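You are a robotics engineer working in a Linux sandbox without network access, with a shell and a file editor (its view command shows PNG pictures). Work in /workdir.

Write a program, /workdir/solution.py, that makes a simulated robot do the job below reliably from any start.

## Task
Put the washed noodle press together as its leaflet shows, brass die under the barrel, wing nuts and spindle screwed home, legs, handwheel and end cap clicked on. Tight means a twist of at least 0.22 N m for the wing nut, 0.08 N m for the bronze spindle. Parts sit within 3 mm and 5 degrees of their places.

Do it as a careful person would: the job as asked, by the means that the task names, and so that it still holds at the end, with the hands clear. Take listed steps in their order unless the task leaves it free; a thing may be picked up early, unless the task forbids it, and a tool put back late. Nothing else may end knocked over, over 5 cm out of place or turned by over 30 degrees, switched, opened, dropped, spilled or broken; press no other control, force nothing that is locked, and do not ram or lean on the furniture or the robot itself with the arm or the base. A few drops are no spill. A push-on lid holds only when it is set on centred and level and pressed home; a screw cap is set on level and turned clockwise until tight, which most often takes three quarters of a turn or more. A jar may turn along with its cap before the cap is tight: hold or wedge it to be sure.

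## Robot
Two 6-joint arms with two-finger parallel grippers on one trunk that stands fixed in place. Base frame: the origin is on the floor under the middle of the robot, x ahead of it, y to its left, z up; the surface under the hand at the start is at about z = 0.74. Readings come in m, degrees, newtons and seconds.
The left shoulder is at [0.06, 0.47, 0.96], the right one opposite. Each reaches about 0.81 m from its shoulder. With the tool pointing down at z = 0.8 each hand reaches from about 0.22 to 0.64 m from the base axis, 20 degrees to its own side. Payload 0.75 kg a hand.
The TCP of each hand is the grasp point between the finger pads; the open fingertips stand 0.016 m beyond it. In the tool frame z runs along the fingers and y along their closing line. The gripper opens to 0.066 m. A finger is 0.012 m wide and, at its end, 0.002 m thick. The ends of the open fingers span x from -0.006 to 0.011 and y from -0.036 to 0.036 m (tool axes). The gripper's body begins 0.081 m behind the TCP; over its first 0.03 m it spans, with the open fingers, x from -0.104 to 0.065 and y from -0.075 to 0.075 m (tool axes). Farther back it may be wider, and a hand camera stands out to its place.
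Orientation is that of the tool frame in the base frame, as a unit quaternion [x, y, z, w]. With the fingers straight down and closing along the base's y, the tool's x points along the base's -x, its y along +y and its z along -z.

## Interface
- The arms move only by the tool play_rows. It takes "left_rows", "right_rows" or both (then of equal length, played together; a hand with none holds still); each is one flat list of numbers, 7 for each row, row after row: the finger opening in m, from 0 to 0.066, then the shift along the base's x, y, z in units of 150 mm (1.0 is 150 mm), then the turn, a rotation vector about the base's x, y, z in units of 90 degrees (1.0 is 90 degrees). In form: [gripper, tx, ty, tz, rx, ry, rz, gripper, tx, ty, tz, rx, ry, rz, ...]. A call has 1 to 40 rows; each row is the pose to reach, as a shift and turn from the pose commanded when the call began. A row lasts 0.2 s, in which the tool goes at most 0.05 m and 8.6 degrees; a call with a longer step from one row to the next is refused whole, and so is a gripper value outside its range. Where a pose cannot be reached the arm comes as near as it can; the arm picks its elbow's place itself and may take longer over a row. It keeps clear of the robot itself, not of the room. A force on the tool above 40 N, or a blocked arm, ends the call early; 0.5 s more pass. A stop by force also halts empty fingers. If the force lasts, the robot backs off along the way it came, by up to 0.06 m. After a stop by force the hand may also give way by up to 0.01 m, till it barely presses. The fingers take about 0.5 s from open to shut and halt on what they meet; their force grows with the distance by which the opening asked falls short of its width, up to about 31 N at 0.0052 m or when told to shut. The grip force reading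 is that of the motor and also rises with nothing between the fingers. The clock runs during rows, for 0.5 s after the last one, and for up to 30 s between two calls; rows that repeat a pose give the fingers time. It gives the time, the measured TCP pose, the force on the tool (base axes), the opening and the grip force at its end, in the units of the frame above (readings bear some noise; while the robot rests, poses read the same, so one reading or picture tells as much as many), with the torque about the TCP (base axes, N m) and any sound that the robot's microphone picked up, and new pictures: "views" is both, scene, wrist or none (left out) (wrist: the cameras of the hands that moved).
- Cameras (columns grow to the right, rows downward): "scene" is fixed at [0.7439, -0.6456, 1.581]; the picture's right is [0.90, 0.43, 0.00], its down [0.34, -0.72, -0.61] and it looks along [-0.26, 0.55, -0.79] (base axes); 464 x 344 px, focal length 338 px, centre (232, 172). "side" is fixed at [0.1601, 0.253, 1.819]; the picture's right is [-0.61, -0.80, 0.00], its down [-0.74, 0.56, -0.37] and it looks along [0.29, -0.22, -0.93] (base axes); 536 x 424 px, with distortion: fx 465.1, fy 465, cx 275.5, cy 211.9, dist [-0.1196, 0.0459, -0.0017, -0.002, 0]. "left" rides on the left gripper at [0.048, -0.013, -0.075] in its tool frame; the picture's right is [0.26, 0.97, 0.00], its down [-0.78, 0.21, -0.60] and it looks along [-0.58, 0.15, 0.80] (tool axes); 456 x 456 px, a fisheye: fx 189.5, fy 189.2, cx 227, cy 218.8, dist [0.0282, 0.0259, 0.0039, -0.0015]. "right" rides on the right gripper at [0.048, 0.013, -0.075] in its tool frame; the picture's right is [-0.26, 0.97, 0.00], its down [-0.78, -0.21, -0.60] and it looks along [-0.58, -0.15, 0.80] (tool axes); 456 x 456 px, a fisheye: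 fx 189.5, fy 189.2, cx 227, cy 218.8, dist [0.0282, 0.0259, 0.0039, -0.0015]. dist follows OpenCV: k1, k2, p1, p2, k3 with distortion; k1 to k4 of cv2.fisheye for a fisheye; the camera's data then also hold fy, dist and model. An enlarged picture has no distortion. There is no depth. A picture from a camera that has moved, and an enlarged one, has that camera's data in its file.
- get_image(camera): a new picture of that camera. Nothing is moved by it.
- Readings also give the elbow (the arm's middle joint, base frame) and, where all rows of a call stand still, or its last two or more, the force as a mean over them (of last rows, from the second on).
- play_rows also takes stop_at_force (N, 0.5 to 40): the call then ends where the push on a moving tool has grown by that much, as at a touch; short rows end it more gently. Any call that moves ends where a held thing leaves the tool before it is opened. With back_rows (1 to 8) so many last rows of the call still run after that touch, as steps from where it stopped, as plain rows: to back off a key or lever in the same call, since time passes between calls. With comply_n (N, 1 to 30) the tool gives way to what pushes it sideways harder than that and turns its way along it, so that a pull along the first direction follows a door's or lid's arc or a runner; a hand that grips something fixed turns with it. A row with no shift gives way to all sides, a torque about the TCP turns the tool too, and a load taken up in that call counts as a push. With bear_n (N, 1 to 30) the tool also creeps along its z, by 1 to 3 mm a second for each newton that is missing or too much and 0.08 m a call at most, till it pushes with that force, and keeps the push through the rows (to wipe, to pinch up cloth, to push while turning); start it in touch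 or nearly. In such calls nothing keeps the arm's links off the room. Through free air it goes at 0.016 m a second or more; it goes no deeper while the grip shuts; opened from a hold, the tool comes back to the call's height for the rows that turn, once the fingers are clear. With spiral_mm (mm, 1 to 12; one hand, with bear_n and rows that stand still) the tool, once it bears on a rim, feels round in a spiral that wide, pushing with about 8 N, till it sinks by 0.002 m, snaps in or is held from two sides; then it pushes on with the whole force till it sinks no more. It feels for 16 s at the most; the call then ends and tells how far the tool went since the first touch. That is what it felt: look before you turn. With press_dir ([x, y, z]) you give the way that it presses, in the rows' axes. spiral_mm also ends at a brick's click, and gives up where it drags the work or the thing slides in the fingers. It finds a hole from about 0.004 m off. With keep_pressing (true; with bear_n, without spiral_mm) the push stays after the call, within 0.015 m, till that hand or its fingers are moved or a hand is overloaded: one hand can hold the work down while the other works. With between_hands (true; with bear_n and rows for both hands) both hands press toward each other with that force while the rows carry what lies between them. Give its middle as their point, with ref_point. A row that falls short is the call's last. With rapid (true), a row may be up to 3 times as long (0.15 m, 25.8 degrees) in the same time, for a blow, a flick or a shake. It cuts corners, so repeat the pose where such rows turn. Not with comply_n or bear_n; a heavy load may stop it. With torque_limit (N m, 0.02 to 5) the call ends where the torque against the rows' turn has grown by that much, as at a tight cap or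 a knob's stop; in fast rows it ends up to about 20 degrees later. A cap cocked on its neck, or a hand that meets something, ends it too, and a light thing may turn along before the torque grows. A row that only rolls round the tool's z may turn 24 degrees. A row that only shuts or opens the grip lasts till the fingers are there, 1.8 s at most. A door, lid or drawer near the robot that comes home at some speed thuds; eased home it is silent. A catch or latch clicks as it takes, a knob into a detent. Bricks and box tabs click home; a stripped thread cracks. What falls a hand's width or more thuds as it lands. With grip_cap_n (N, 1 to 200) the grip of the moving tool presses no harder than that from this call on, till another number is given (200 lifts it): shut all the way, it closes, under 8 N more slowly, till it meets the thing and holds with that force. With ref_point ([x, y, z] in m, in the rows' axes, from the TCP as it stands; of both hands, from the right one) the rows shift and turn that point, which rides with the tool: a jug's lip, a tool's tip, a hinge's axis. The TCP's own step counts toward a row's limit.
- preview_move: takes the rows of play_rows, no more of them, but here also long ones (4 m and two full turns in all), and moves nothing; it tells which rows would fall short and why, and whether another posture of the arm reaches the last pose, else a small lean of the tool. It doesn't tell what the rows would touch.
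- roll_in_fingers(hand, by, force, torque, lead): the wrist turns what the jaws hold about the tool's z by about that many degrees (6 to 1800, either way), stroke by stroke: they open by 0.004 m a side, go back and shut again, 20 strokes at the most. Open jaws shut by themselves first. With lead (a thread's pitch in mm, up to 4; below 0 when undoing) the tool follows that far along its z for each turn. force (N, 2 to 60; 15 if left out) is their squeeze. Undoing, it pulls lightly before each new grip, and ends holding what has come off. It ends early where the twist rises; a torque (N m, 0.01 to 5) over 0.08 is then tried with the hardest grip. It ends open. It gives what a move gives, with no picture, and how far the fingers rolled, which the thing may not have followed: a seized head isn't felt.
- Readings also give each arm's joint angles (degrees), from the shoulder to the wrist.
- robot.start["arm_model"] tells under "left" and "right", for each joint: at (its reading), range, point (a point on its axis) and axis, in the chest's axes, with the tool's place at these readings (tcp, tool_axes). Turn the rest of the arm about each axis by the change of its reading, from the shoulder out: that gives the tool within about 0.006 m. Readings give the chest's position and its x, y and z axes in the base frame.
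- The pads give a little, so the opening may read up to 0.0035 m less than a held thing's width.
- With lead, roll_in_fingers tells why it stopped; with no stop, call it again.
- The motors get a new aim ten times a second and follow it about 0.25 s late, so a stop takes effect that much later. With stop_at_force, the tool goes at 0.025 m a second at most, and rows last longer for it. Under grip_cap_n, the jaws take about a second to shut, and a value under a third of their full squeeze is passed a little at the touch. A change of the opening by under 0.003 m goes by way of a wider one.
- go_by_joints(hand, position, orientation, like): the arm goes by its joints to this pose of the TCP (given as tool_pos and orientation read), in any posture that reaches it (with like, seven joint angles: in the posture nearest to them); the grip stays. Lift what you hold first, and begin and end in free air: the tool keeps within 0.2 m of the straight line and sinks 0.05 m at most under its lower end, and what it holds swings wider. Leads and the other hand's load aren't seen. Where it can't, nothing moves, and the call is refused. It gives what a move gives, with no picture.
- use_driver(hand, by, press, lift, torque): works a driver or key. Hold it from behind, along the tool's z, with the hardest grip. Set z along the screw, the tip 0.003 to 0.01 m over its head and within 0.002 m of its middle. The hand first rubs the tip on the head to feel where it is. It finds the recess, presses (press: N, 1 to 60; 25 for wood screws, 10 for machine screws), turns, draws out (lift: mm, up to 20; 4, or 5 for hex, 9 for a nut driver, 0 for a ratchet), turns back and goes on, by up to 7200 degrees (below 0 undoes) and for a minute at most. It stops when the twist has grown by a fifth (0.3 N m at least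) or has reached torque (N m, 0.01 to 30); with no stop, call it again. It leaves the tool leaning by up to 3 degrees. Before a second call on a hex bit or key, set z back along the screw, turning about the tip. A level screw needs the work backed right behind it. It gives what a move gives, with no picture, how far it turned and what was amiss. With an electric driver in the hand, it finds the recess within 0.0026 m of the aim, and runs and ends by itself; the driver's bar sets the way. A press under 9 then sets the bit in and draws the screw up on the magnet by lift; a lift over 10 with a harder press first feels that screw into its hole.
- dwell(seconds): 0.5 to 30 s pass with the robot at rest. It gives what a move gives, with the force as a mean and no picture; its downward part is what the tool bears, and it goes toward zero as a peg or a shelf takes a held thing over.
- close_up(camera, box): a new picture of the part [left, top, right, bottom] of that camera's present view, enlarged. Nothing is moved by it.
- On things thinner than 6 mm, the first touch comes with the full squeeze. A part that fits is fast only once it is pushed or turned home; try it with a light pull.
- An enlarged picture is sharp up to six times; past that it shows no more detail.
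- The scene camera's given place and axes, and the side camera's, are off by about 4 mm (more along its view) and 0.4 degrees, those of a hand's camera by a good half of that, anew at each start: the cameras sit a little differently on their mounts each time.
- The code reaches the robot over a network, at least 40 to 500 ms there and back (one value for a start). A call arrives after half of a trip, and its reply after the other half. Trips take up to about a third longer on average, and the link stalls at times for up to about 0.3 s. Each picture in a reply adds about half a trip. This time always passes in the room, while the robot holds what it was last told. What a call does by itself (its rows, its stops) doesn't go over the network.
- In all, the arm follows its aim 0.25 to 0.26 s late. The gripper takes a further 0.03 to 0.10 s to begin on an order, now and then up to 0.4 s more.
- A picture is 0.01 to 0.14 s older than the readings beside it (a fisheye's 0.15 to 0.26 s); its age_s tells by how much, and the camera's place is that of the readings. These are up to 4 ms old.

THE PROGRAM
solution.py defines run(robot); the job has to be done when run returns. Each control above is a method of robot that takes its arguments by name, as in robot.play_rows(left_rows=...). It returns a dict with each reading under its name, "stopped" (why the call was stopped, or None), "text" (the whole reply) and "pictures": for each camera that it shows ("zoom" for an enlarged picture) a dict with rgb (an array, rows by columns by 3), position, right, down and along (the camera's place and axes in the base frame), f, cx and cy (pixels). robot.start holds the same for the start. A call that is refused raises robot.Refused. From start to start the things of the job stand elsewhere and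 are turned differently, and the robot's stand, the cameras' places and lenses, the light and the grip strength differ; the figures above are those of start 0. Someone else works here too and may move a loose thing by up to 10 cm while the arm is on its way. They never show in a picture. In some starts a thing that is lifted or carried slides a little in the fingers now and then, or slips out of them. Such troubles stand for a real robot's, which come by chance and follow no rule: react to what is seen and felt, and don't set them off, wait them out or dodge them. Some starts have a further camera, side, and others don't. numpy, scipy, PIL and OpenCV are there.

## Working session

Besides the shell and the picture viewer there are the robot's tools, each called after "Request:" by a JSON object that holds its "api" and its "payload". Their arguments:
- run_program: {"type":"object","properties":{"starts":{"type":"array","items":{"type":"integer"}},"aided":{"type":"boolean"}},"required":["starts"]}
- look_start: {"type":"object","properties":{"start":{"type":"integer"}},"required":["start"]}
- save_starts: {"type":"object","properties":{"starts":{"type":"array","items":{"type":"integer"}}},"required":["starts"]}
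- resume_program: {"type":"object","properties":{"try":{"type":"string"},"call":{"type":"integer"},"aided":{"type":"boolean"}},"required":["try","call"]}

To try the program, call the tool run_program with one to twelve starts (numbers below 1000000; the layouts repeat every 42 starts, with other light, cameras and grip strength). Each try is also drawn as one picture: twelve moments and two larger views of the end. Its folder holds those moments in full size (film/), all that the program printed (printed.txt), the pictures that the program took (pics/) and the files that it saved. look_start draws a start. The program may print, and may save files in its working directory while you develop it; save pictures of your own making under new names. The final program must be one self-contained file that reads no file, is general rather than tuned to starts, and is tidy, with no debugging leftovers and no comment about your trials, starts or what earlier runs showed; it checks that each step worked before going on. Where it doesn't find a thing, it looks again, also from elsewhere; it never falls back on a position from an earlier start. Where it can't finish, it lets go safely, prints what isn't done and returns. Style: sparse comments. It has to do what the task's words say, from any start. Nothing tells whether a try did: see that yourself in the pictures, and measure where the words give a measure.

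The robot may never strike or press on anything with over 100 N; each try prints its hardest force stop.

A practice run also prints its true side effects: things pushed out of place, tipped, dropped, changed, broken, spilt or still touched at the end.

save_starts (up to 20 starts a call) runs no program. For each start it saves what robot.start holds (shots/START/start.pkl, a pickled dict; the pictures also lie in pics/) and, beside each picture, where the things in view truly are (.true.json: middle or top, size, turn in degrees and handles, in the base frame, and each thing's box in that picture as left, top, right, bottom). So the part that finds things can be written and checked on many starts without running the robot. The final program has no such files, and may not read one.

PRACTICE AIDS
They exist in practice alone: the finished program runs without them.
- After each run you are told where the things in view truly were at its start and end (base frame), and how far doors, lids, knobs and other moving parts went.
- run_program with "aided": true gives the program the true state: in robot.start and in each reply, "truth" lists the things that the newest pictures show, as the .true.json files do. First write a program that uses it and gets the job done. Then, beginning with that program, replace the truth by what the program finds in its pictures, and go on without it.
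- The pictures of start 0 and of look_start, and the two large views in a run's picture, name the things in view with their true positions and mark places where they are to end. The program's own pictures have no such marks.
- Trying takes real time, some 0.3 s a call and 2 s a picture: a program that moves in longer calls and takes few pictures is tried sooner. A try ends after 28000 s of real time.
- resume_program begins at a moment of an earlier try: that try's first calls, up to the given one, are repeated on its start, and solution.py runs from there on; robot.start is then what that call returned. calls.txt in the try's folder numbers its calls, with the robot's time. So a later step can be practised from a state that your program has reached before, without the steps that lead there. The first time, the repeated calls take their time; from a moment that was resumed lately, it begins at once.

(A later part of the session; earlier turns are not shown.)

View /tmp/m.png

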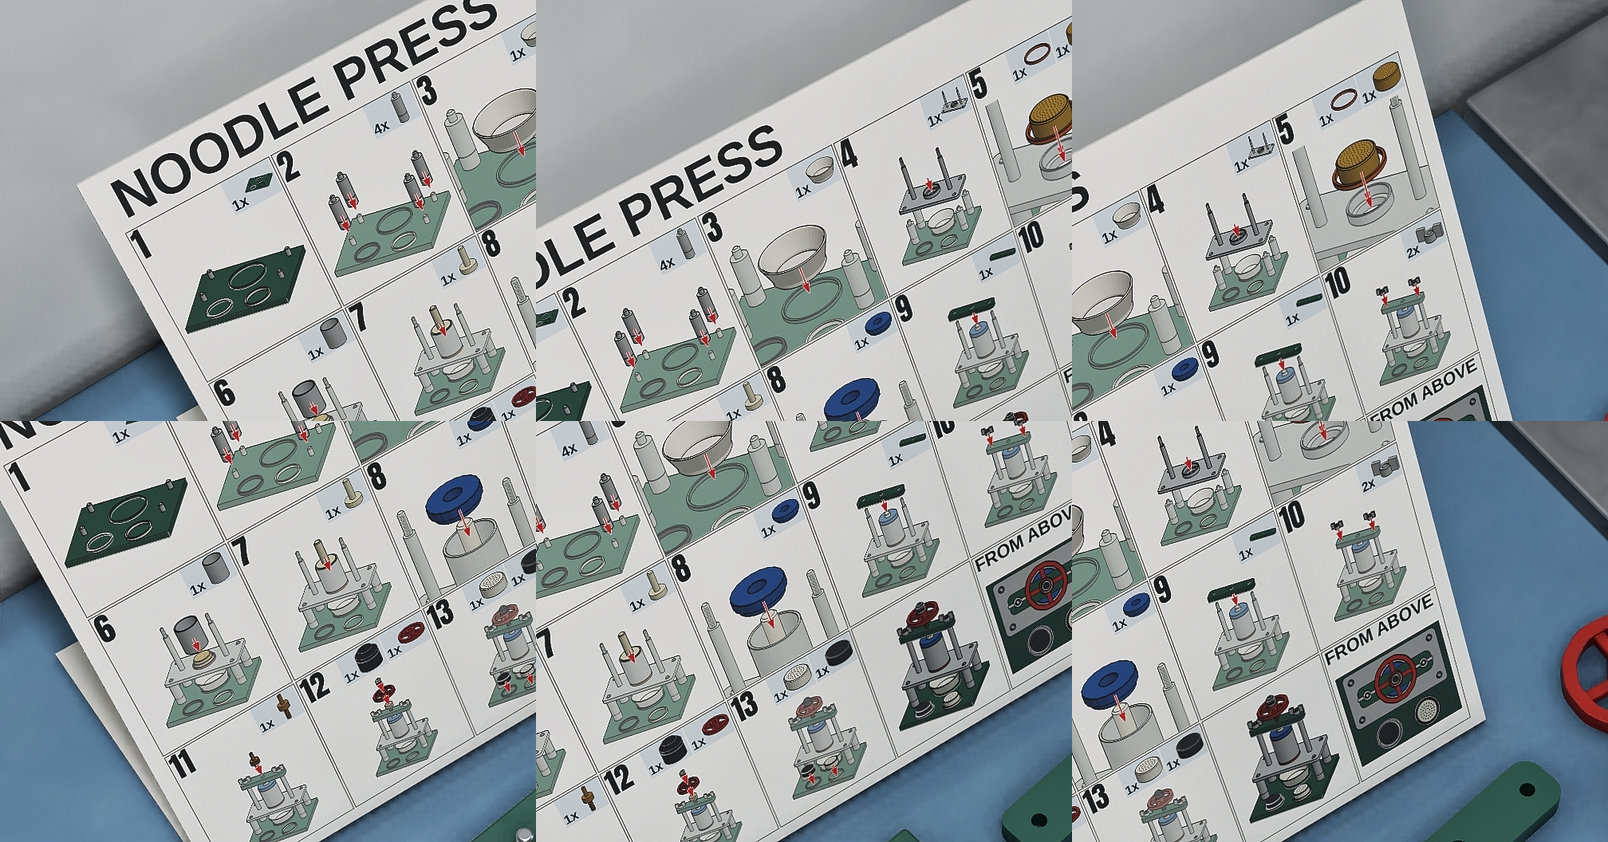

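View /tmp/m2.png

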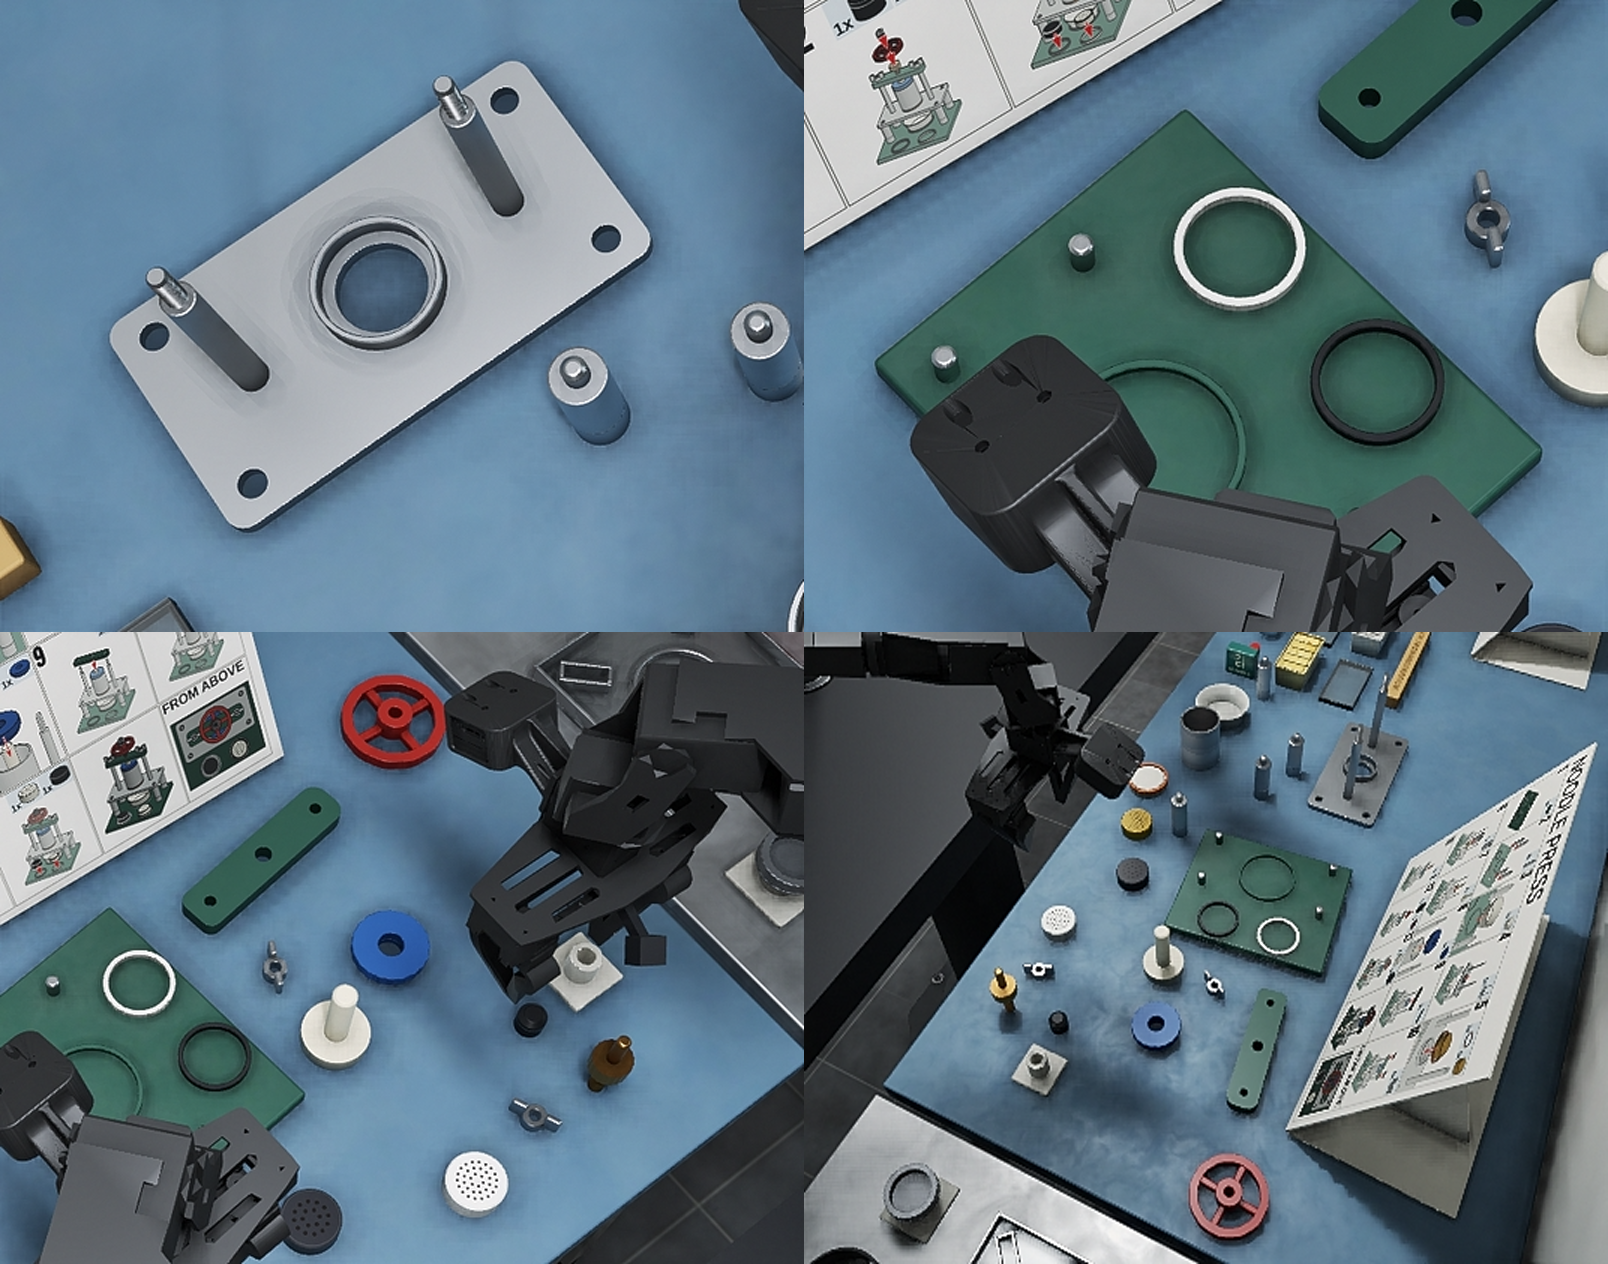

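```bash
cd /workdir; python3 -c "
import cv2,numpy as np,pickle,json,glob
ims=[]
for s in range(20):
    d=pickle.load(open(f'shots/{s}/start.pkl','rb'))
    p=d['pictures']
    ims.append(cv2.resize(p['scene']['rgb'][:,:,::-1],(464,344)))
    print(s,list(p),p['scene']['rgb'].shape,np.round(p['scene']['position'],2),p['scene']['f'],p['scene'].get('dist'), (np.round(p['side']['position'],2),p['side']['f'],p['side']['rgb'].shape) if 'side' in p else None, p['left']['f'],p['left']['rgb'].shape,p['left'].get('model'), d['left_tool_pos'],d['right_tool_pos'],d['chest position'], d['arm_model']['left']['point'][1])
cv2.imwrite('/tmp/m.png',np.vstack([np.hstack(ims[i*4:i*4+4]) for i in range(3)]))
cv2.imwrite('/tmp/m2.png',np.vstack([np.hstack(ims[i*4:i*4+4]) for i in range(3,5)]))
"
```

```text
0 ['scene', 'right', 'left', 'side'] (344, 464, 3) [ 0.74 -0.65  1.58] 338.0 None (array([0.16, 0.25, 1.82]), 465.1, (424, 536, 3)) 189.5 (456, 456, 3) fisheye [0.3342, 0.1172, 1.0215] [0.3663, -0.2017, 0.9895] [-0.0001, -0.0, 0.9599] [0.06, 0.47, 0.0]
1 ['scene', 'right', 'left', 'side'] (344, 464, 3) [ 0.77 -0.76  1.91] 449.9 None (array([0.21, 0.31, 1.8 ]), 394.9, (424, 536, 3)) 189.5 (456, 456, 3) fisheye [0.3423, 0.0903, 0.9795] [0.3141, -0.1631, 1.0827] [-0.0001, 0.0, 0.96] [0.06, 0.47, 0.0]
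2 ['scene', 'right', 'left', 'side'] (344, 464, 3) [0.36 0.78 1.43] 379.3 None (array([0.68, 0.24, 2.13]), 510.1, (424, 536, 3)) 189.5 (456, 456, 3) fisheye [0.3286, 0.1312, 0.9931] [0.2745, -0.0929, 1.0634] [-0.0, -0.0, 0.9598] [0.06, 0.47, 0.0]
3 ['scene', 'right', 'left', 'side'] (344, 464, 3) [-0.25  0.49  1.39] 472.6 None (array([ 0.69, -0.02,  1.81]), 424.5, (424, 536, 3)) 189.5 (456, 456, 3) fisheye [0.3284, 0.1333, 1.0265] [0.3192, -0.1535, 1.0425] [0.0001, -0.0001, 0.9599] [0.06, 0.47, 0.0]
4 ['scene', 'right', 'left', 'side'] (344, 464, 3) [0.19 0.67 1.46] 422.6 None (array([0.24, 0.02, 1.82]), 460.0, (424, 536, 3)) 189.5 (456, 456, 3) fisheye [0.3504, 0.053, 1.0304] [0.3992, -0.255, 1.0292] [-0.0001, -0.0001, 0.96] [0.06, 0.47, 0.0]
5 ['scene', 'right', 'left', 'side'] (344, 464, 3) [ 0.81 -0.42  1.65] 347.8 None (array([0.05, 0.33, 2.14]), 510.1, (424, 536, 3)) 189.5 (456, 456, 3) fisheye [0.3336, 0.1174, 1.0117] [0.3111, -0.1696, 1.0679] [-0.0001, 0.0001, 0.9598] [0.06, 0.47, 0.0]
6 ['scene', 'right', 'left', 'side'] (344, 464, 3) [0.76 0.44 1.6 ] 375.3 None (array([0.07, 0.13, 2.13]), 510.1, (424, 536, 3)) 189.5 (456, 456, 3) fisheye [0.353, 0.0304, 1.0048] [0.4056, -0.3724, 1.0609] [0.0001, -0.0001, 0.9601] [0.06, 0.47, 0.0]
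7 ['scene', 'right', 'left', 'side'] (344, 464, 3) [0.72 0.54 1.57] 388.7 None (array([0.08, 0.12, 2.14]), 510.1, (424, 536, 3)) 189.5 (456, 456, 3) fisheye [0.3317, 0.1247, 0.9888] [0.3622, -0.2086, 0.9947] [0.0, -0.0, 0.9601] [0.06, 0.47, 0.0]
8 ['scene', 'right', 'left', 'side'] (344, 464, 3) [ 0.83 -0.36  1.67] 342.4 None (array([0.09, 0.24, 2.14]), 510.1, (424, 536, 3)) 189.5 (456, 456, 3) fisheye [0.3319, 0.1232, 1.0283] [0.3324, -0.1217, 1.0099] [0.0, 0.0, 0.96] [0.06, 0.47, 0.0]
9 ['scene', 'right', 'left', 'side'] (344, 464, 3) [ 0.11 -1.02  1.73] 472.6 None (array([ 0.66, -0.28,  1.8 ]), 419.5, (424, 536, 3)) 189.5 (456, 456, 3) fisheye [0.3524, 0.03, 0.9764] [0.3488, -0.2312, 1.0834] [0.0001, 0.0001, 0.9599] [0.06, 0.47, 0.0]
10 ['scene', 'right', 'left', 'side'] (344, 464, 3) [0.25 0.74 1.38] 380.7 None (array([0.66, 0.16, 1.8 ]), 307.7, (424, 536, 3)) 189.5 (456, 456, 3) fisheye [0.3209, 0.151, 1.0585] [0.3812, -0.1719, 0.9978] [-0.0001, 0.0, 0.9599] [0.06, 0.47, 0.0]
11 ['scene', 'right', 'left', 'side'] (344, 464, 3) [0.76 0.45 1.69] 374.6 None (array([0.2 , 0.18, 1.85]), 395.1, (424, 536, 3)) 189.5 (456, 456, 3) fisheye [0.2785, 0.0836, 1.0691] [0.3271, -0.135, 0.9987] [0.0001, 0.0001, 0.96] [0.06, 0.47, 0.0]
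12 ['scene', 'right', 'left', 'side'] (344, 464, 3) [0.24 0.64 1.53] 338.3 None (array([0.05, 0.16, 2.12]), 510.1, (424, 536, 3)) 189.5 (456, 456, 3) fisheye [0.2728, 0.0996, 1.0572] [0.4202, -0.2603, 1.0308] [-0.0, -0.0001, 0.96] [0.06, 0.47, 0.0]
13 ['scene', 'right', 'left', 'side'] (344, 464, 3) [ 0.8  -0.46  1.62] 330.4 None (array([0.25, 0.11, 1.79]), 426.6, (424, 536, 3)) 189.5 (456, 456, 3) fisheye [0.3464, 0.0728, 0.9946] [0.4173, -0.2851, 1.0345] [0.0001, -0.0, 0.96] [0.06, 0.47, 0.0]
14 ['scene', 'right', 'left', 'side'] (344, 464, 3) [0.37 0.61 1.53] 363.3 None (array([0.22, 0.36, 2.08]), 510.1, (424, 536, 3)) 189.5 (456, 456, 3) fisheye [0.3335, 0.1196, 0.9876] [0.4509, -0.276, 0.9802] [-0.0001, 0.0002, 0.96] [0.06, 0.47, 0.0]
15 ['scene', 'right', 'left', 'side'] (344, 464, 3) [0.16 0.83 1.4 ] 382.7 None (array([0.61, 0.22, 1.81]), 367.5, (424, 536, 3)) 189.5 (456, 456, 3) fisheye [0.3562, 0.2207, 1.0519] [0.2736, -0.0974, 1.0767] [0.0002, 0.0, 0.96] [0.06, 0.47, 0.0]
16 ['scene', 'right', 'left', 'side'] (344, 464, 3) [-0.46  0.87  2.12] 472.6 None (array([0.08, 0.21, 2.13]), 510.1, (424, 536, 3)) 189.5 (456, 456, 3) fisheye [0.4577, 0.3549, 0.9861] [0.2845, -0.0562, 1.0664] [-0.0001, -0.0, 0.9599] [0.06, 0.47, 0.0]
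17 ['scene', 'right', 'left', 'side'] (344, 464, 3) [0.75 0.58 1.56] 449.3 None (array([0.02, 0.29, 2.12]), 510.1, (424, 536, 3)) 189.5 (456, 456, 3) fisheye [0.3372, 0.1081, 1.0436] [0.3292, -0.1306, 1.0329] [0.0, -0.0001, 0.9598] [0.06, 0.47, 0.0]
18 ['scene', 'right', 'left', 'side'] (344, 464, 3) [ 0.24 -0.76  1.5 ] 416.1 None (array([ 0.27, -0.13,  1.86]), 337.8, (424, 536, 3)) 189.5 (456, 456, 3) fisheye [0.3403, 0.0998, 1.0235] [0.3248, -0.1411, 1.0356] [0.0001, -0.0001, 0.96] [0.06, 0.47, 0.0]
19 ['scene', 'right', 'left', 'side'] (344, 464, 3) [0.77 0.69 1.48] 418.2 None (array([0.23, 0.24, 1.78]), 409.7, (424, 536, 3)) 189.5 (456, 456, 3) fisheye [0.3683, 0.1974, 1.0381] [0.3337, -0.1185, 1.0267] [-0.0001, -0.0, 0.9599] [0.06, 0.47, 0.0]
```

View /tmp/m.png

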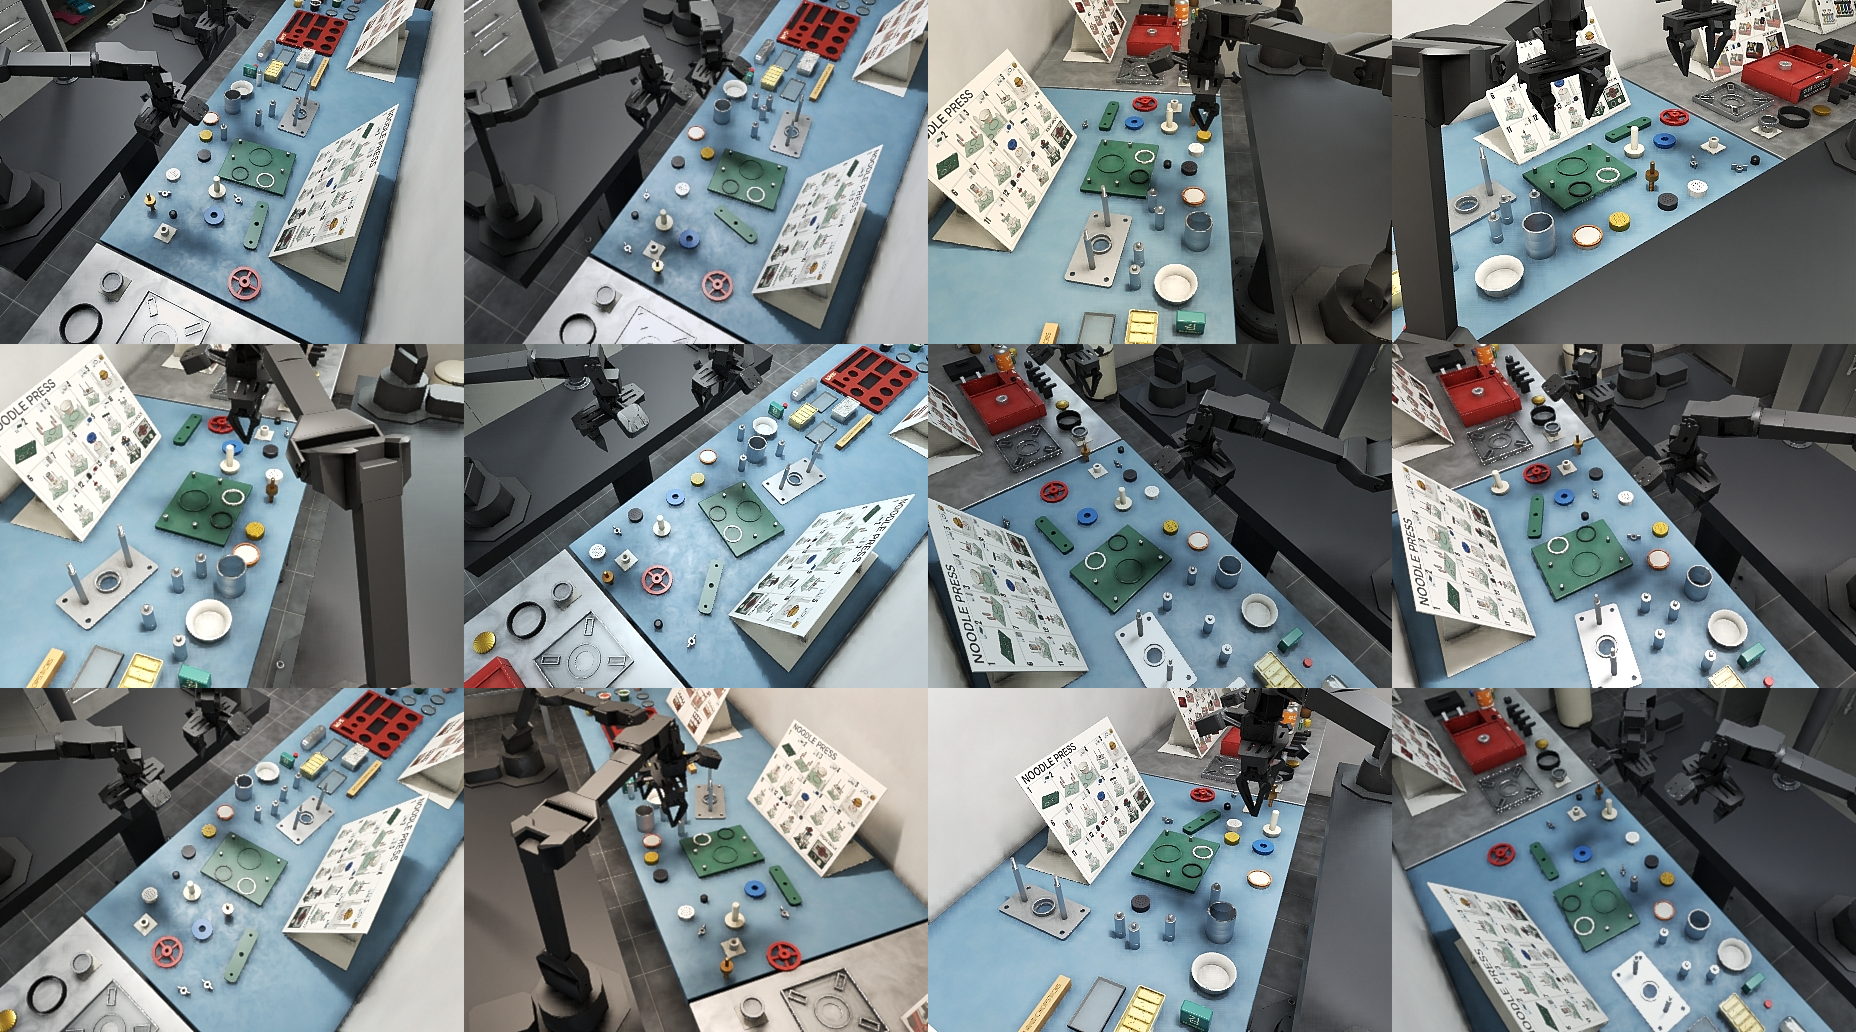

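```bash
cd /workdir; python3 -c "
import numpy as np,json,glob,collections
D=collections.defaultdict(list)
for s in range(20):
    seen={}
    for f in glob.glob(f'shots/{s}/pics/*.true.json'):
        j=json.load(open(f))
        if set(j)-{'time_s','things'}: print(set(j))
        for t in j['things']:
            seen[(t['name'],tuple(t['centre']))]=t
    for t in seen.values(): D[t['name']].append((s,t))
for n,l in D.items():
    c=np.array([t['centre'] for s,t in l]); y=[t['yaw'] for s,t in l]
    print(n,len(l),'min',c.min(0),'max',c.max(0),'size',l[0][1]['size'],l[0][1]['foot_top_z'],set(k for s,t in l for k in t)-{'name','centre','size','yaw','tilt','foot_top_z','box'}, 'tilts',set(t['tilt'] for s,t in l))
    if n in('green press base','press table','green yoke','white catch dish','steel barrel'): print('   ',[(t['centre'][0],t['centre'][1],t['yaw']) for s,t in l])
"
```

```text
green press base 20 min [ 0.459 -0.058  0.756] max [0.584 0.142 0.756] size [0.21, 0.17, 0.032] [0.74, 0.772] set() tilts {0}
    [(0.539, -0.014, 6.0), (0.526, 0.01, 8.0), (0.524, 0.028, -94.0), (0.509, 0.003, -88.0), (0.459, -0.004, -92.0), (0.531, 0.041, -14.0), (0.529, -0.041, 11.0), (0.516, -0.012, -2.0), (0.54, 0.03, 9.0), (0.558, -0.051, -179.0), (0.521, -0.001, -91.0), (0.536, 0.001, 86.0), (0.499, -0.002, -96.0), (0.495, -0.058, -90.0), (0.584, -0.016, -97.0), (0.469, 0.113, -94.0), (0.495, 0.142, -90.0), (0.495, -0.008, -90.0), (0.481, -0.004, -5.0), (0.514, 0.095, 19.0)]
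white catch dish 20 min [0.316 0.255 0.754] max [0.457 0.471 0.754] size [0.084, 0.082, 0.029] [0.74, 0.769] set() tilts {0}
    [(0.345, 0.292, -90.0), (0.323, 0.328, -86.0), (0.36, 0.377, 104.0), (0.332, 0.297, -105.0), (0.345, 0.292, -90.0), (0.353, 0.364, -7.0), (0.335, 0.263, -50.0), (0.332, 0.332, -174.0), (0.359, 0.365, -90.0), (0.457, 0.255, -93.0), (0.328, 0.307, -85.0), (0.316, 0.324, 107.0), (0.374, 0.307, -66.0), (0.318, 0.269, -161.0), (0.406, 0.306, 40.0), (0.347, 0.425, -103.0), (0.333, 0.471, -82.0), (0.344, 0.304, -74.0), (0.344, 0.284, -113.0), (0.325, 0.413, -78.0)]
press table 20 min [0.53  0.196 0.807] max [0.733 0.38  0.807] size [0.19, 0.1, 0.134] [0.74, 0.874] set() tilts {0}
    [(0.584, 0.266, -90.0), (0.573, 0.251, -83.0), (0.53, 0.288, -95.0), (0.565, 0.257, 97.0), (0.571, 0.266, -111.0), (0.56, 0.266, -100.0), (0.594, 0.198, -92.0), (0.576, 0.225, 76.0), (0.575, 0.302, -95.0), (0.62, 0.196, -110.0), (0.733, 0.289, -4.0), (0.548, 0.273, -86.0), (0.596, 0.256, -87.0), (0.532, 0.208, -90.0), (0.619, 0.23, -111.0), (0.57, 0.36, -91.0), (0.555, 0.38, -94.0), (0.574, 0.267, -90.0), (0.656, 0.318, 177.0), (0.574, 0.351, -90.0)]
brass die 20 min [ 0.289 -0.147  0.749] max [0.413 0.177 0.749] size [0.044, 0.044, 0.018] [0.74, 0.758] set() tilts {0}
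black die 20 min [ 0.305 -0.306  0.749] max [0.539 0.187 0.749] size [0.044, 0.044, 0.018] [0.74, 0.758] set() tilts {0}
white die 20 min [ 0.297 -0.331  0.749] max [ 0.635 -0.058  0.749] size [0.044, 0.044, 0.018] [0.74, 0.758] set() tilts {0}
orange seal 20 min [ 0.295 -0.007  0.752] max [0.383 0.271 0.752] size [0.059, 0.059, 0.005] [0.75, 0.755] set() tilts {0}
steel barrel 20 min [0.31  0.143 0.775] max [0.614 0.354 0.775] size [0.059, 0.059, 0.07] [0.74, 0.81] set() tilts {0}
    [(0.352, 0.195, -85.0), (0.338, 0.197, -114.0), (0.319, 0.252, -97.0), (0.362, 0.197, -81.0), (0.332, 0.194, -86.0), (0.406, 0.252, -77.0), (0.33, 0.146, -81.0), (0.323, 0.214, -77.0), (0.353, 0.246, -87.0), (0.378, 0.143, -82.0), (0.349, 0.194, -92.0), (0.346, 0.211, 175.0), (0.354, 0.204, -90.0), (0.311, 0.145, -19.0), (0.377, 0.194, -79.0), (0.343, 0.296, -106.0), (0.369, 0.354, 0.0), (0.31, 0.203, -94.0), (0.614, 0.172, -16.0), (0.343, 0.302, -96.0)]
cream piston 20 min [ 0.312 -0.357  0.778] max [ 0.679 -0.012  0.778] size [0.051, 0.051, 0.076] [0.74, 0.816] set() tilts {0}
blue barrel lid 20 min [ 0.324 -0.296  0.748] max [ 0.584 -0.05   0.748] size [0.059, 0.059, 0.016] [0.74, 0.756] set() tilts {0}
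green yoke 20 min [ 0.519 -0.318  0.747] max [ 0.704 -0.072  0.747] size [0.15, 0.036, 0.014] [0.74, 0.754] set() tilts {0}
    [(0.617, -0.209, -82.0), (0.563, -0.152, -16.0), (0.603, -0.216, -93.0), (0.602, -0.224, -87.0), (0.619, -0.292, 89.0), (0.619, -0.174, -60.0), (0.627, -0.238, -82.0), (0.561, -0.202, -117.0), (0.704, -0.175, -76.0), (0.67, -0.247, -92.0), (0.519, -0.201, -112.0), (0.581, -0.225, -93.0), (0.598, -0.218, -90.0), (0.665, -0.254, -86.0), (0.646, -0.232, -92.0), (0.611, -0.132, -87.0), (0.604, -0.072, -95.0), (0.652, -0.318, -61.0), (0.572, -0.212, -86.0), (0.626, -0.157, -93.0)]
steel leg 80 min [0.295 0.009 0.775] max [0.658 0.487 0.775] size [0.022, 0.022, 0.071] [0.74, 0.811] set() tilts {0}
wing nut 20 min [ 0.307 -0.426  0.749] max [0.719 0.004 0.749] size [0.038, 0.018, 0.019] [0.74, 0.759] set() tilts {0}
```

```bash
mkdir -p /workdir/dev; cd /workdir/dev; cat > cam.py <<'EOF'
import numpy as np, cv2
from scipy.spatial.transform import Rotation as Rot
from scipy.optimize import least_squares
def camR(p): return np.array([p['right'],p['down'],p['along']],float).T
def proj_c(p,X):
    X=np.asarray(X,float); x,y,z=X[...,0],X[...,1],X[...,2]
    m=p.get('model'); fy=p.get('fy',p['f'])
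    if m=='fisheye':
        r=np.hypot(x,y)+1e-12; t=np.arctan2(r,z); k=p['dist']
        d=t*(1+k[0]*t**2+k[1]*t**4+k[2]*t**6+k[3]*t**8)/r
        u,v=x*d,y*d
    else:
        u,v=x/z,y/z
        if m=='radial':
            k1,k2,p1,p2,k3=p['dist']; r2=u*u+v*v; g=1+k1*r2+k2*r2**2+k3*r2**3
            u,v=u*g+2*p1*u*v+p2*(r2+2*u*u), v*g+p1*(r2+2*v*v)+2*p2*u*v
    return np.stack([p['f']*u+p['cx'],fy*v+p['cy']],-1)
def proj(p,X,R=None,t=None):
    R=camR(p) if R is None else R; t=np.array(p['position']) if t is None else t
    return proj_c(p,(np.asarray(X)-t)@R)
def corners(t):
    c=np.array(t['centre']); s=np.array(t['size'])/2
    R=Rot.from_euler('z',t['yaw'],degrees=True).as_matrix()
    return c+np.array([[a,b,d] for a in(-1,1) for b in(-1,1) for d in(-1,1)])*s@R.T
def cyl(t):
    c=np.array(t['centre']); s=np.array(t['size'])/2
    a=np.linspace(0,2*np.pi,48,endpoint=False)
    return np.concatenate([c+np.stack([s[0]*np.cos(a),s[0]*np.sin(a),0*a+h*s[2]],1) for h in(-1,1)])
EOF
cat > t1.py <<'EOF'
from cam import *
import pickle,json
for s in range(20):
    d=pickle.load(open(f'../shots/{s}/start.pkl','rb'))
    for c in ['left','right','scene']:
        p=d['pictures'][c]; T=json.load(open(f'../shots/{s}/pics/000_{c}.true.json'))['things']
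        T=[t for t in T if 'box' in t and t['name'] in('brass die','black die','white die','orange seal','steel barrel','blue barrel lid')or t['name']=='steel leg']
        R0=camR(p); t0=np.array(p['position'])
        def res(x):
            R=Rot.from_rotvec(x[:3]).as_matrix()@R0; r=[]
            for t in T:
                uv=proj(p,cyl(t),R,t0+x[3:]); r+=list(np.r_[uv.min(0),uv.max(0)]-np.array(t['box']))
            return np.array(r)
        o=least_squares(res,np.zeros(6),loss='soft_l1')
        print(s,c,len(T),np.round(np.degrees(o.x[:3]),1),np.round(o.x[3:]*1000),np.round(np.median(abs(o.fun)),2),np.round(np.median(abs(res(np.zeros(6)))),2))
EOF
python3 t1.py
```

```text
0 left 10 [-3.5  1.1  3.6] [ -9. -13.   4.] 0.76 11.25Traceback (most recent call last):
  File "/workdir/dev/t1.py", line 14, in <module>
    o=least_squares(res,np.zeros(6),loss='soft_l1')
    return func(*args, **kwargs)
    vector_fun = VectorFunction(
        fun_wrapped,
    ...<6 lines>...
        workers=workers
    )
    self._update_fun()
    ~~~~~~~~~~~~~~~~^^
    self.f = self.fun_wrapped(xp_copy(self.x))
             ~~~~~~~~~~~~~~~~^^^^^^^^^^^^^^^^^
    return np.atleast_1d(self.fun(x))
                         ~~~~~~~~^^^
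    return self.f(x, *self.args, **self.kwargs)
           ~~~~~~^^^^^^^^^^^^^^^^^^^^^^^^^^^^^^
  File "/workdir/dev/t1.py", line 12, in res
    uv=proj(p,cyl(t),R,t0+x[3:]); r+=list(np.r_[uv.min(0),uv.max(0)]-np.array(t['box']))
                                                                              ~^^^^^^^
KeyError: 'box'
```

```bash
cd /workdir/dev; sed -i "s/T=\[t for t in T if 'box' in t and t\['name'\] in('brass die','black die','white die','orange seal','steel barrel','blue barrel lid')or t\['name'\]=='steel leg'\]/T=[t for t in T if 'box' in t and t['name'] in('brass die','black die','white die','orange seal','steel barrel','blue barrel lid','steel leg')]/" t1.py; sed -i "s/for c in \['left','right','scene'\]/for c in ['left','right']/" t1.py; python3 t1.py; python3 -c "
import json
for t in json.load(open('../shots/0/pics/000_right.true.json'))['things']: print(t['name'],t.get('box'))"
```

```text
0 left 10 [-3.5  1.1  3.6] [ -9. -13.   4.] 0.76 11.25
0 right 9 [ 3.9 -1.8 -1.1] [-21.  -3.  -6.] 1.93 8.61
1 left 9 [ 2.1 -5.  -0.5] [-23. -10.  -9.] 1.11 1.78
1 right 10 [ 0.6 -8.2 -0.1] [-38.   2. -23.] 0.99 5.89
2 left 8 [-1.9 -3.5 -3.8] [-20.  -3.  -6.] 1.47 8.51
2 right 10 [ 1.8  0.6 -0. ] [-11.  -5.   2.] 0.82 5.19
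3 left 10 [ 1.  -1.5  1.6] [-10. -13.  -2.] 1.36 1.81
3 right 10 [ 2.2 -1.8 -1.9] [-27.  -5.  -8.] 0.65 3.3
4 left 10 [-0.2 -4.7  5.9] [-21. -20.  -4.] 1.39 6.05
4 right 7 [-2.9 -2.7  4.2] [  6. -14. -10.] 3.92 14.55
5 left 8 [-2.   3.7  3. ] [-0. -5.  7.] 0.94 8.6
5 right 10 [ 0.7 -3.4 -2.3] [-23.   9.  -2.] 1.17 4.95
6 left 8 [-0.6 -2.2  1. ] [-16.  -3.  -8.] 1.22 3.73
6 right 9 [ 2.8 -2.7 -0.7] [-11. -14. -17.] 2.76 4.45
7 left 10 [ 0.3 -1.7  1.6] [-11.  -8.  -5.] 1.46 1.9
7 right 9 [-0.2 -2.9  4.5] [-11.  -4.  -1.] 0.9 6.14
8 left 7 [ 1.  -1.4  1.3] [-14.  -7.   2.] 0.79 2.11
8 right 10 [ 1.  -2.3 -2.4] [-11.  -3. -10.] 0.81 2.47
9 left 9 [-0.5 -1.8  0.2] [-11.  -7.  -3.] 1.22 3.88
9 right 10 [ 1.  -5.7 -3.9] [-24.  -9. -22.] 1.19 8.2
10 left 10 [ 3.2  3.5 -2.6] [12. -1.  7.] 1.14 5.79
10 right 10 [ 0.4 -2.1 -5. ] [6. 1. 0.] 1.78 9.11
11 left 9 [ 0.1  0.8 -0.4] [-8. -7.  5.] 0.78 3.57
11 right 10 [ 2.2 -5.4 -3.9] [-23.   3. -12.] 1.27 6.86
12 left 9 [-0.7 -0.5  3.6] [ -2. -14.  -1.] 0.85 3.77
12 right 9 [ 0.8 -5.5  1.1] [-16.   3. -15.] 3.91 6.65
13 left 10 [ 0.1  0.4 -1.5] [-10.  -0.   1.] 1.15 3.21
13 right 9 [ 0.4 -2.3  4.2] [-12. -13.  -9.] 3.06 4.39
14 left 8 [ 3.3 -2.5 -1. ] [ -8. -11.  -5.] 0.96 3.26
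14 right 7 [  7.5 -17.9   2. ] [-78. -21. -75.] 2.12 4.27
15 left 10 [ 2.3 -1.7 -0.7] [-16.  -8.  -3.] 1.32 2.79
15 right 10 [ 1.   0.3 -1.5] [ -9. -11. -10.] 0.73 3.96
16 left 10 [-1.5  2.1  1.1] [-0.  8.  8.] 1.12 5.32
16 right 9 [-0.7 -5.6 -2.7] [-21.   2. -19.] 1.05 7.25
17 left 9 [ 3.6 -2.8 -3.9] [-21.  -5.  -5.] 1.17 5.09
17 right 10 [ 2.5 -1.2 -5.1] [-8.  3. -8.] 1.05 5.51
18 left 9 [ 3.4 -1.8 -2.6] [ -3. -10.   3.] 1.0 4.48
18 right 9 [ 1.8  2.5 -1. ] [ 0. -3.  9.] 0.87 4.57
19 left 10 [0.9 1.3 0.1] [-9. -1.  3.] 0.79 5.31
19 right 10 [ 3.2 -0.8 -1.2] [-26. -13. -18.] 0.85 4.46
green press base [281, 130, 367, 246]
white catch dish [424, 74, 447, 118]
press table [387, 156, 441, 192]
brass die [327, 74, 362, 109]
black die [292, 103, 324, 133]
white die [224, 88, 254, 116]
orange seal [359, 52, 401, 99]
steel barrel [383, 62, 450, 130]
cream piston [246, 168, 276, 205]
blue barrel lid [209, 194, 239, 221]
green yoke [219, 228, 282, 262]
steel leg None
steel leg [412, 155, 434, 173]
steel leg [388, 145, 419, 167]
steel leg [347, 114, 382, 135]
wing nut [189, 112, 208, 132]
```

```bash
cd /workdir; cat > dev/basic.py <<'EOF'
import numpy as np, cv2, pickle, time
from scipy.spatial.transform import Rotation as Rot
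from cam import *
DOWN=np.array([[-1,0,0],[0,1,0],[0,0,-1.]])
def rz(d): return Rot.from_euler('z',d,degrees=True).as_matrix()
def ry(d): return Rot.from_euler('y',d,degrees=True).as_matrix()
def rx(d): return Rot.from_euler('x',d,degrees=True).as_matrix()
class B:
    def __init__(s,robot):
        s.r=robot; s.last=robot.start; s.log=[]
        s.cmd={h:(np.array(s.last[h+'_tool_pos']),Rot.from_quat(s.last[h+'_orientation']).as_matrix()) for h in('left','right')}
        s.g={'left':.066,'right':.066}
    def pose(s,h): return np.array(s.last[h+'_tool_pos']),Rot.from_quat(s.last[h+'_orientation']).as_matrix()
    def move(s,h,p=None,R=None,g=None,step=.04,hold=1,**k):
        p0,R0=s.cmd[h]; p=p0 if p is None else np.array(p,float); R=R0 if R is None else R
        if g is not None: s.g[h]=g
        rv=Rot.from_matrix(R@R0.T).as_rotvec(degrees=True)
        n=max(1,int(np.ceil(max(np.linalg.norm(p-p0)/step,np.linalg.norm(rv)/8))))
        rows=[]
        for i in list(range(1,n+1))+[n]*hold: rows+=[s.g[h],*((p-p0)*i/n/.15),*(rv*i/n/90)]
        t=time.time()
        s.last=s.r.play_rows(**{h+'_rows':[float(x) for x in rows]},**k)
        s.cmd[h]=(p,R)
        q,Q=s.pose(h)
        print(h,'n',n,'real %.1f'%(time.time()-t),'t',s.last['t'],'err',np.round((q-p)*1000,1),np.round(Rot.from_matrix(Q@R.T).as_rotvec(degrees=True),1),s.last[h+'_ft_force'],s.last['stopped'])
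        return s.last
    def zoom(s,cam,X,half,name,p=None):
        p=p or s.r.start['pictures'][cam]
        u=proj(p,np.array(X,float)); H,W=p['rgb'].shape[:2]
        t=time.time()
        r=s.r.close_up(camera=cam,box=[int(u[0]-half),int(u[1]-half*H/W),int(u[0]+half),int(u[1]+half*H/W)])
        z=r['pictures']['zoom']; cv2.imwrite(name+'.png',z['rgb'][:,:,::-1]); s.log.append((name,z,{k:v for k,v in s.last.items() if k!='pictures'}))
        print(name,'real %.1f'%(time.time()-t),r['text'][:80]); return z
    def save(s): pickle.dump(s.log,open('log.pkl','wb'))
EOF
cat > solution.py <<'EOF'
import sys; sys.path.insert(0,'/workdir/dev')
from basic import *
def run(robot):
    b=B(robot)
    r=b.move('right',[.3,-.45,1.05],DOWN); print(r['text']); print(list(r))
    for i,(R,g) in enumerate([(DOWN,.066),(rz(-60)@DOWN,.066),(rz(25)@ry(-0)@DOWN,.02),(rz(-37)@ry(-70)@DOWN,.066),(rz(-37)@ry(-70)@DOWN@rz(90),.066),(rz(-37)@ry(-70)@DOWN@rz(90),.0),(rz(-37)@ry(-70)@DOWN@rz(-90),.066)]):
        p=np.array([.48,0.0,1.0])
        b.move('left',p,R,g)
        c=p-R[:,2]*.07
        b.zoom('side',c,75,f'g{i}_side'); b.zoom('scene',c,65,f'g{i}_scene')
    b.save()
EOF
```

```text
(no output)
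```

Request:
{"api": "run_program", "payload": {"starts": [0]}}

```text
start 0: the program ran to its end; ended at 30 s after 22 calls; force stops 0; side effects: none; picture: runs/003_start0/film.png
truly, at the start (base frame, m): green press base middle [0.539, -0.014, 0.756], turned 6.0 degrees; white catch dish middle [0.345, 0.292, 0.754], turned -90.0 degrees; press table middle [0.584, 0.266, 0.807], turned -90.0 degrees; brass die middle [0.332, 0.028, 0.749], turned -100.0 degrees; black die middle [0.368, -0.051, 0.749], turned -59.0 degrees; white die middle [0.319, -0.162, 0.749], turned 93.0 degrees; orange seal middle [0.306, 0.111, 0.752], turned -83.0 degrees; steel barrel middle [0.352, 0.195, 0.775], turned -85.0 degrees; cream piston middle [0.468, -0.157, 0.778], turned -93.0 degrees; blue barrel lid middle [0.498, -0.235, 0.748], turned -84.0 degrees; green yoke middle [0.617, -0.209, 0.747], turned -82.0 degrees; steel leg middle [0.385, 0.364, 0.775], turned 67.0 degrees; steel leg middle [0.492, 0.226, 0.775], turned -46.0 degrees; steel leg middle [0.466, 0.164, 0.775], turned -92.0 degrees; steel leg middle [0.389, 0.05, 0.775], turned 47.0 degrees; wing nut middle [0.332, -0.231, 0.749], turned -157.0 degrees
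truly, at the end (base frame, m): green press base middle [0.539, -0.014, 0.756], turned 6.0 degrees; white catch dish middle [0.345, 0.292, 0.754], turned -90.0 degrees; press table middle [0.584, 0.266, 0.807], turned -90.0 degrees; brass die middle [0.332, 0.028, 0.749], turned -100.0 degrees; black die middle [0.368, -0.051, 0.749], turned -59.0 degrees; white die middle [0.319, -0.162, 0.749], turned 93.0 degrees; orange seal middle [0.306, 0.111, 0.752], turned -83.0 degrees; steel barrel middle [0.352, 0.195, 0.775], turned -85.0 degrees; cream piston middle [0.468, -0.157, 0.778], turned -93.0 degrees; blue barrel lid middle [0.498, -0.235, 0.748], turned -84.0 degrees; green yoke middle [0.617, -0.209, 0.747], turned -82.0 degrees; steel leg middle [0.385, 0.364, 0.775], turned 67.0 degrees; steel leg middle [0.492, 0.226, 0.775], turned -46.0 degrees; steel leg middle [0.466, 0.164, 0.775], turned -92.0 degrees; steel leg middle [0.389, 0.05, 0.775], turned 47.0 degrees; wing nut middle [0.332, -0.231, 0.749], turned -157.0 degrees
.1, 18.0, 0.0, 73.0, 0.1, 89.8, 52.2]
left_elbow: [0.1505, 0.355, 1.2278]
right_tool_pos: [0.3045, -0.4486, 1.0517]
right_orientation: [0.0, 1.0, 0.004, -0.003]
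right_ft_force: [11.7, 1.8, 4.8]
right_moment: [-0.06, -0.36, -0.06]
right_gripper_width: 0.0661
right_gripper_force: 0.0
right_joint angles: [4.7, -21.2, 0.0, 113.1, 0.4, 88.6, 4.6]
right_elbow: [0.0089, -0.4734, 1.2592]
right joints allow a turn about the tool's z of: [170.0, -180.0]
chest position: [-0.0001, -0.0, 0.9599]
chest axes: [[1.0, 0.0, 0.0], [0.0, 1.0, 0.0], [0.0, 0.0, 1.0]]
['stopped', 'text', 't', 'left_tool_pos', 'left_orientation', 'left_ft_force', 'left_moment', 'left_gripper_width', 'left_gripper_force', 'left_joint angles', 'left_elbow', 'right_tool_pos', 'right_orientation', 'right_ft_force', 'right_moment', 'right_gripper_width', 'right_gripper_force', 'right_joint angles', 'right_elbow', "right joints allow a turn about the tool's z of", 'chest position', 'chest axes', 'pictures']
left n 5 real 0.8 t 3.9 err [-64.7  49.6   7.5] [0.6 0.3 0. ] [-5.9, 6.7, -1.3] None
g0_side real 0.7 3.50 times; it has an f, cx and cy of its own
g0_scene real 0.5 3.55 times; it has an f, cx and cy of its own
left n 8 real 1.3 t 7.6 err [-63.6  49.9  -4.5] [1.  1.8 0.3] [6.3, -8.3, 1.9] None
g1_side real 0.8 3.50 times; it has an f, cx and cy of its own
g1_scene real 0.4 3.55 times; it has an f, cx and cy of its own
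left n 11 real 1.1 t 10.2 err [-63.7  50.1  -8.7] [ -0.4   2.8 -84.6] [10.3, -13.3, 3.1] None
g2_side real 0.7 3.50 times; it has an f, cx and cy of its own
g2_scene real 0.5 3.55 times; it has an f, cx and cy of its own
left n 12 real 1.7 t 14.8 err [-66.4  54.1 -12.1] [ 65.5 -45.5 -32.3] [-1.2, -1.5, -6.1] None
g3_side real 0.7 3.52 times; it has an f, cx and cy of its own
g3_scene real 0.5 3.55 times; it has an f, cx and cy of its own
left n 12 real 1.9 t 19.3 err [-63.1  52.6  -2.5] [ 65.6 -45.6 -30.5] [2.6, -1.3, -2.9] None
g4_side real 0.7 3.52 times; it has an f, cx and cy of its own
g4_scene real 0.5 3.55 times; it has an f, cx and cy of its own
left n 1 real 1.1 t 22.0 err [-63.1  52.1  -0.8] [ 65.4 -45.9 -30.2] [4.0, -4.0, -1.8] None
g5_side real 0.8 3.52 times; it has an f, cx and cy of its own
g5_scene real 0.5 3.55 times; it has an f, cx and cy of its own
left n 23 real 2.9 t 28.8 err [-62.2  50.4   2.7] [ 64.  -47.9 -30.3] [5.7, -4.9, -0.6] None
g6_side real 0.9 3.52 times; it has an f, cx and cy of its own
g6_scene real 0.7 3.55 times; it has an f, cx and cy of its own
```

```bash
cd /workdir/runs/003_start0; cat > /workdir/dev/mont.py <<'EOF'
import sys,cv2,numpy as np
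def mont(fs,cols,w,out='/tmp/m.png',label=True):
    ims=[]
    for f in fs:
        a=cv2.imread(f) if isinstance(f,str) else f
        a=cv2.resize(a,(w,int(round(a.shape[0]*w/a.shape[1]))),interpolation=cv2.INTER_AREA if a.shape[1]>w else cv2.INTER_CUBIC)
        if isinstance(f,str) and label: cv2.putText(a,f.split('/')[-1][:-4],(3,14),0,.5,(0,255,255),1)
        ims.append(a)
    h=max(a.shape[0] for a in ims)
    ims=[np.pad(a,((0,h-a.shape[0]),(0,0),(0,0))) for a in ims]
    while len(ims)%cols: ims.append(ims[0]*0)
    cv2.imwrite(out,np.vstack([np.hstack(ims[i:i+cols]) for i in range(0,len(ims),cols)]))
if __name__=='__main__': mont(sys.argv[3:],int(sys.argv[1]),int(sys.argv[2]))
EOF
python3 /workdir/dev/mont.py 4 450 g?_s*.png; python3 -c "
import pickle
for n,z,l in pickle.load(open('log.pkl','rb'))[:6:2]: print(l['text'])" | grep -v right_
```

```text
t: 3.9
left_tool_pos: [0.4153, 0.0496, 1.0075]
left_orientation: [0.0, 1.0, 0.005, -0.003]
left_ft_force: [-5.9, 6.7, -1.3]
left_moment: [-0.18, -0.12, 0.04]
left_gripper_width: 0.0659
left_gripper_force: 0.0
left_joint angles: [49.8, 53.1, 0.0, 14.3, 0.0, 113.2, 49.8]
left_elbow: [0.24, 0.2589, 1.0932]
left hand out of reach, approached as far as the arm can: row 3 (row 3: the arm is stretched; short by 0.005 m and 0.0 degrees)
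left joints allow a turn about the tool's z of: [220.0, -120.0]
chest position: [-0.0001, -0.0, 0.9599]
chest axes: [[1.0, 0.0, 0.0], [0.0, 1.0, 0.0], [0.0, 0.0, 1.0]]
t: 7.6
left_tool_pos: [0.4164, 0.0499, 0.9955]
left_orientation: [0.498, 0.867, 0.0, -0.018]
left_ft_force: [6.3, -8.3, 1.9]
left_moment: [0.28, 0.21, 0.01]
left_gripper_width: 0.0659
left_gripper_force: 0.1
left_joint angles: [49.4, 53.8, 0.0, 15.5, 0.7, 112.7, -10.1]
left_elbow: [0.2407, 0.261, 1.0901]
left joints allow a turn about the tool's z of: [0.0, 0.0]
chest position: [-0.0001, -0.0, 0.9599]
chest axes: [[1.0, 0.0, 0.0], [0.0, 1.0, 0.0], [0.0, 0.0, 1.0]]
t: 10.2
left_tool_pos: [0.4163, 0.0501, 0.9913]
left_orientation: [0.497, 0.867, 0.002, -0.022]
left_ft_force: [10.3, -13.3, 3.1]
left_moment: [0.27, 0.18, 0.04]
left_gripper_width: 0.0196
left_gripper_force: 0.0
left_joint angles: [49.4, 53.4, 0.0, 17.1, 0.8, 111.9, -10.1]
left_elbow: [0.2417, 0.2616, 1.0934]
left hand out of reach, approached as far as the arm can: row 1 (row 1: the arm is stretched; short by 0.002 m and 8.0 degrees)
left joints allow a turn about the tool's z of: [160.0, -180.0]
chest position: [-0.0001, -0.0, 0.9599]
chest axes: [[1.0, 0.0, 0.0], [0.0, 1.0, 0.0], [0.0, 0.0, 1.0]]
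```

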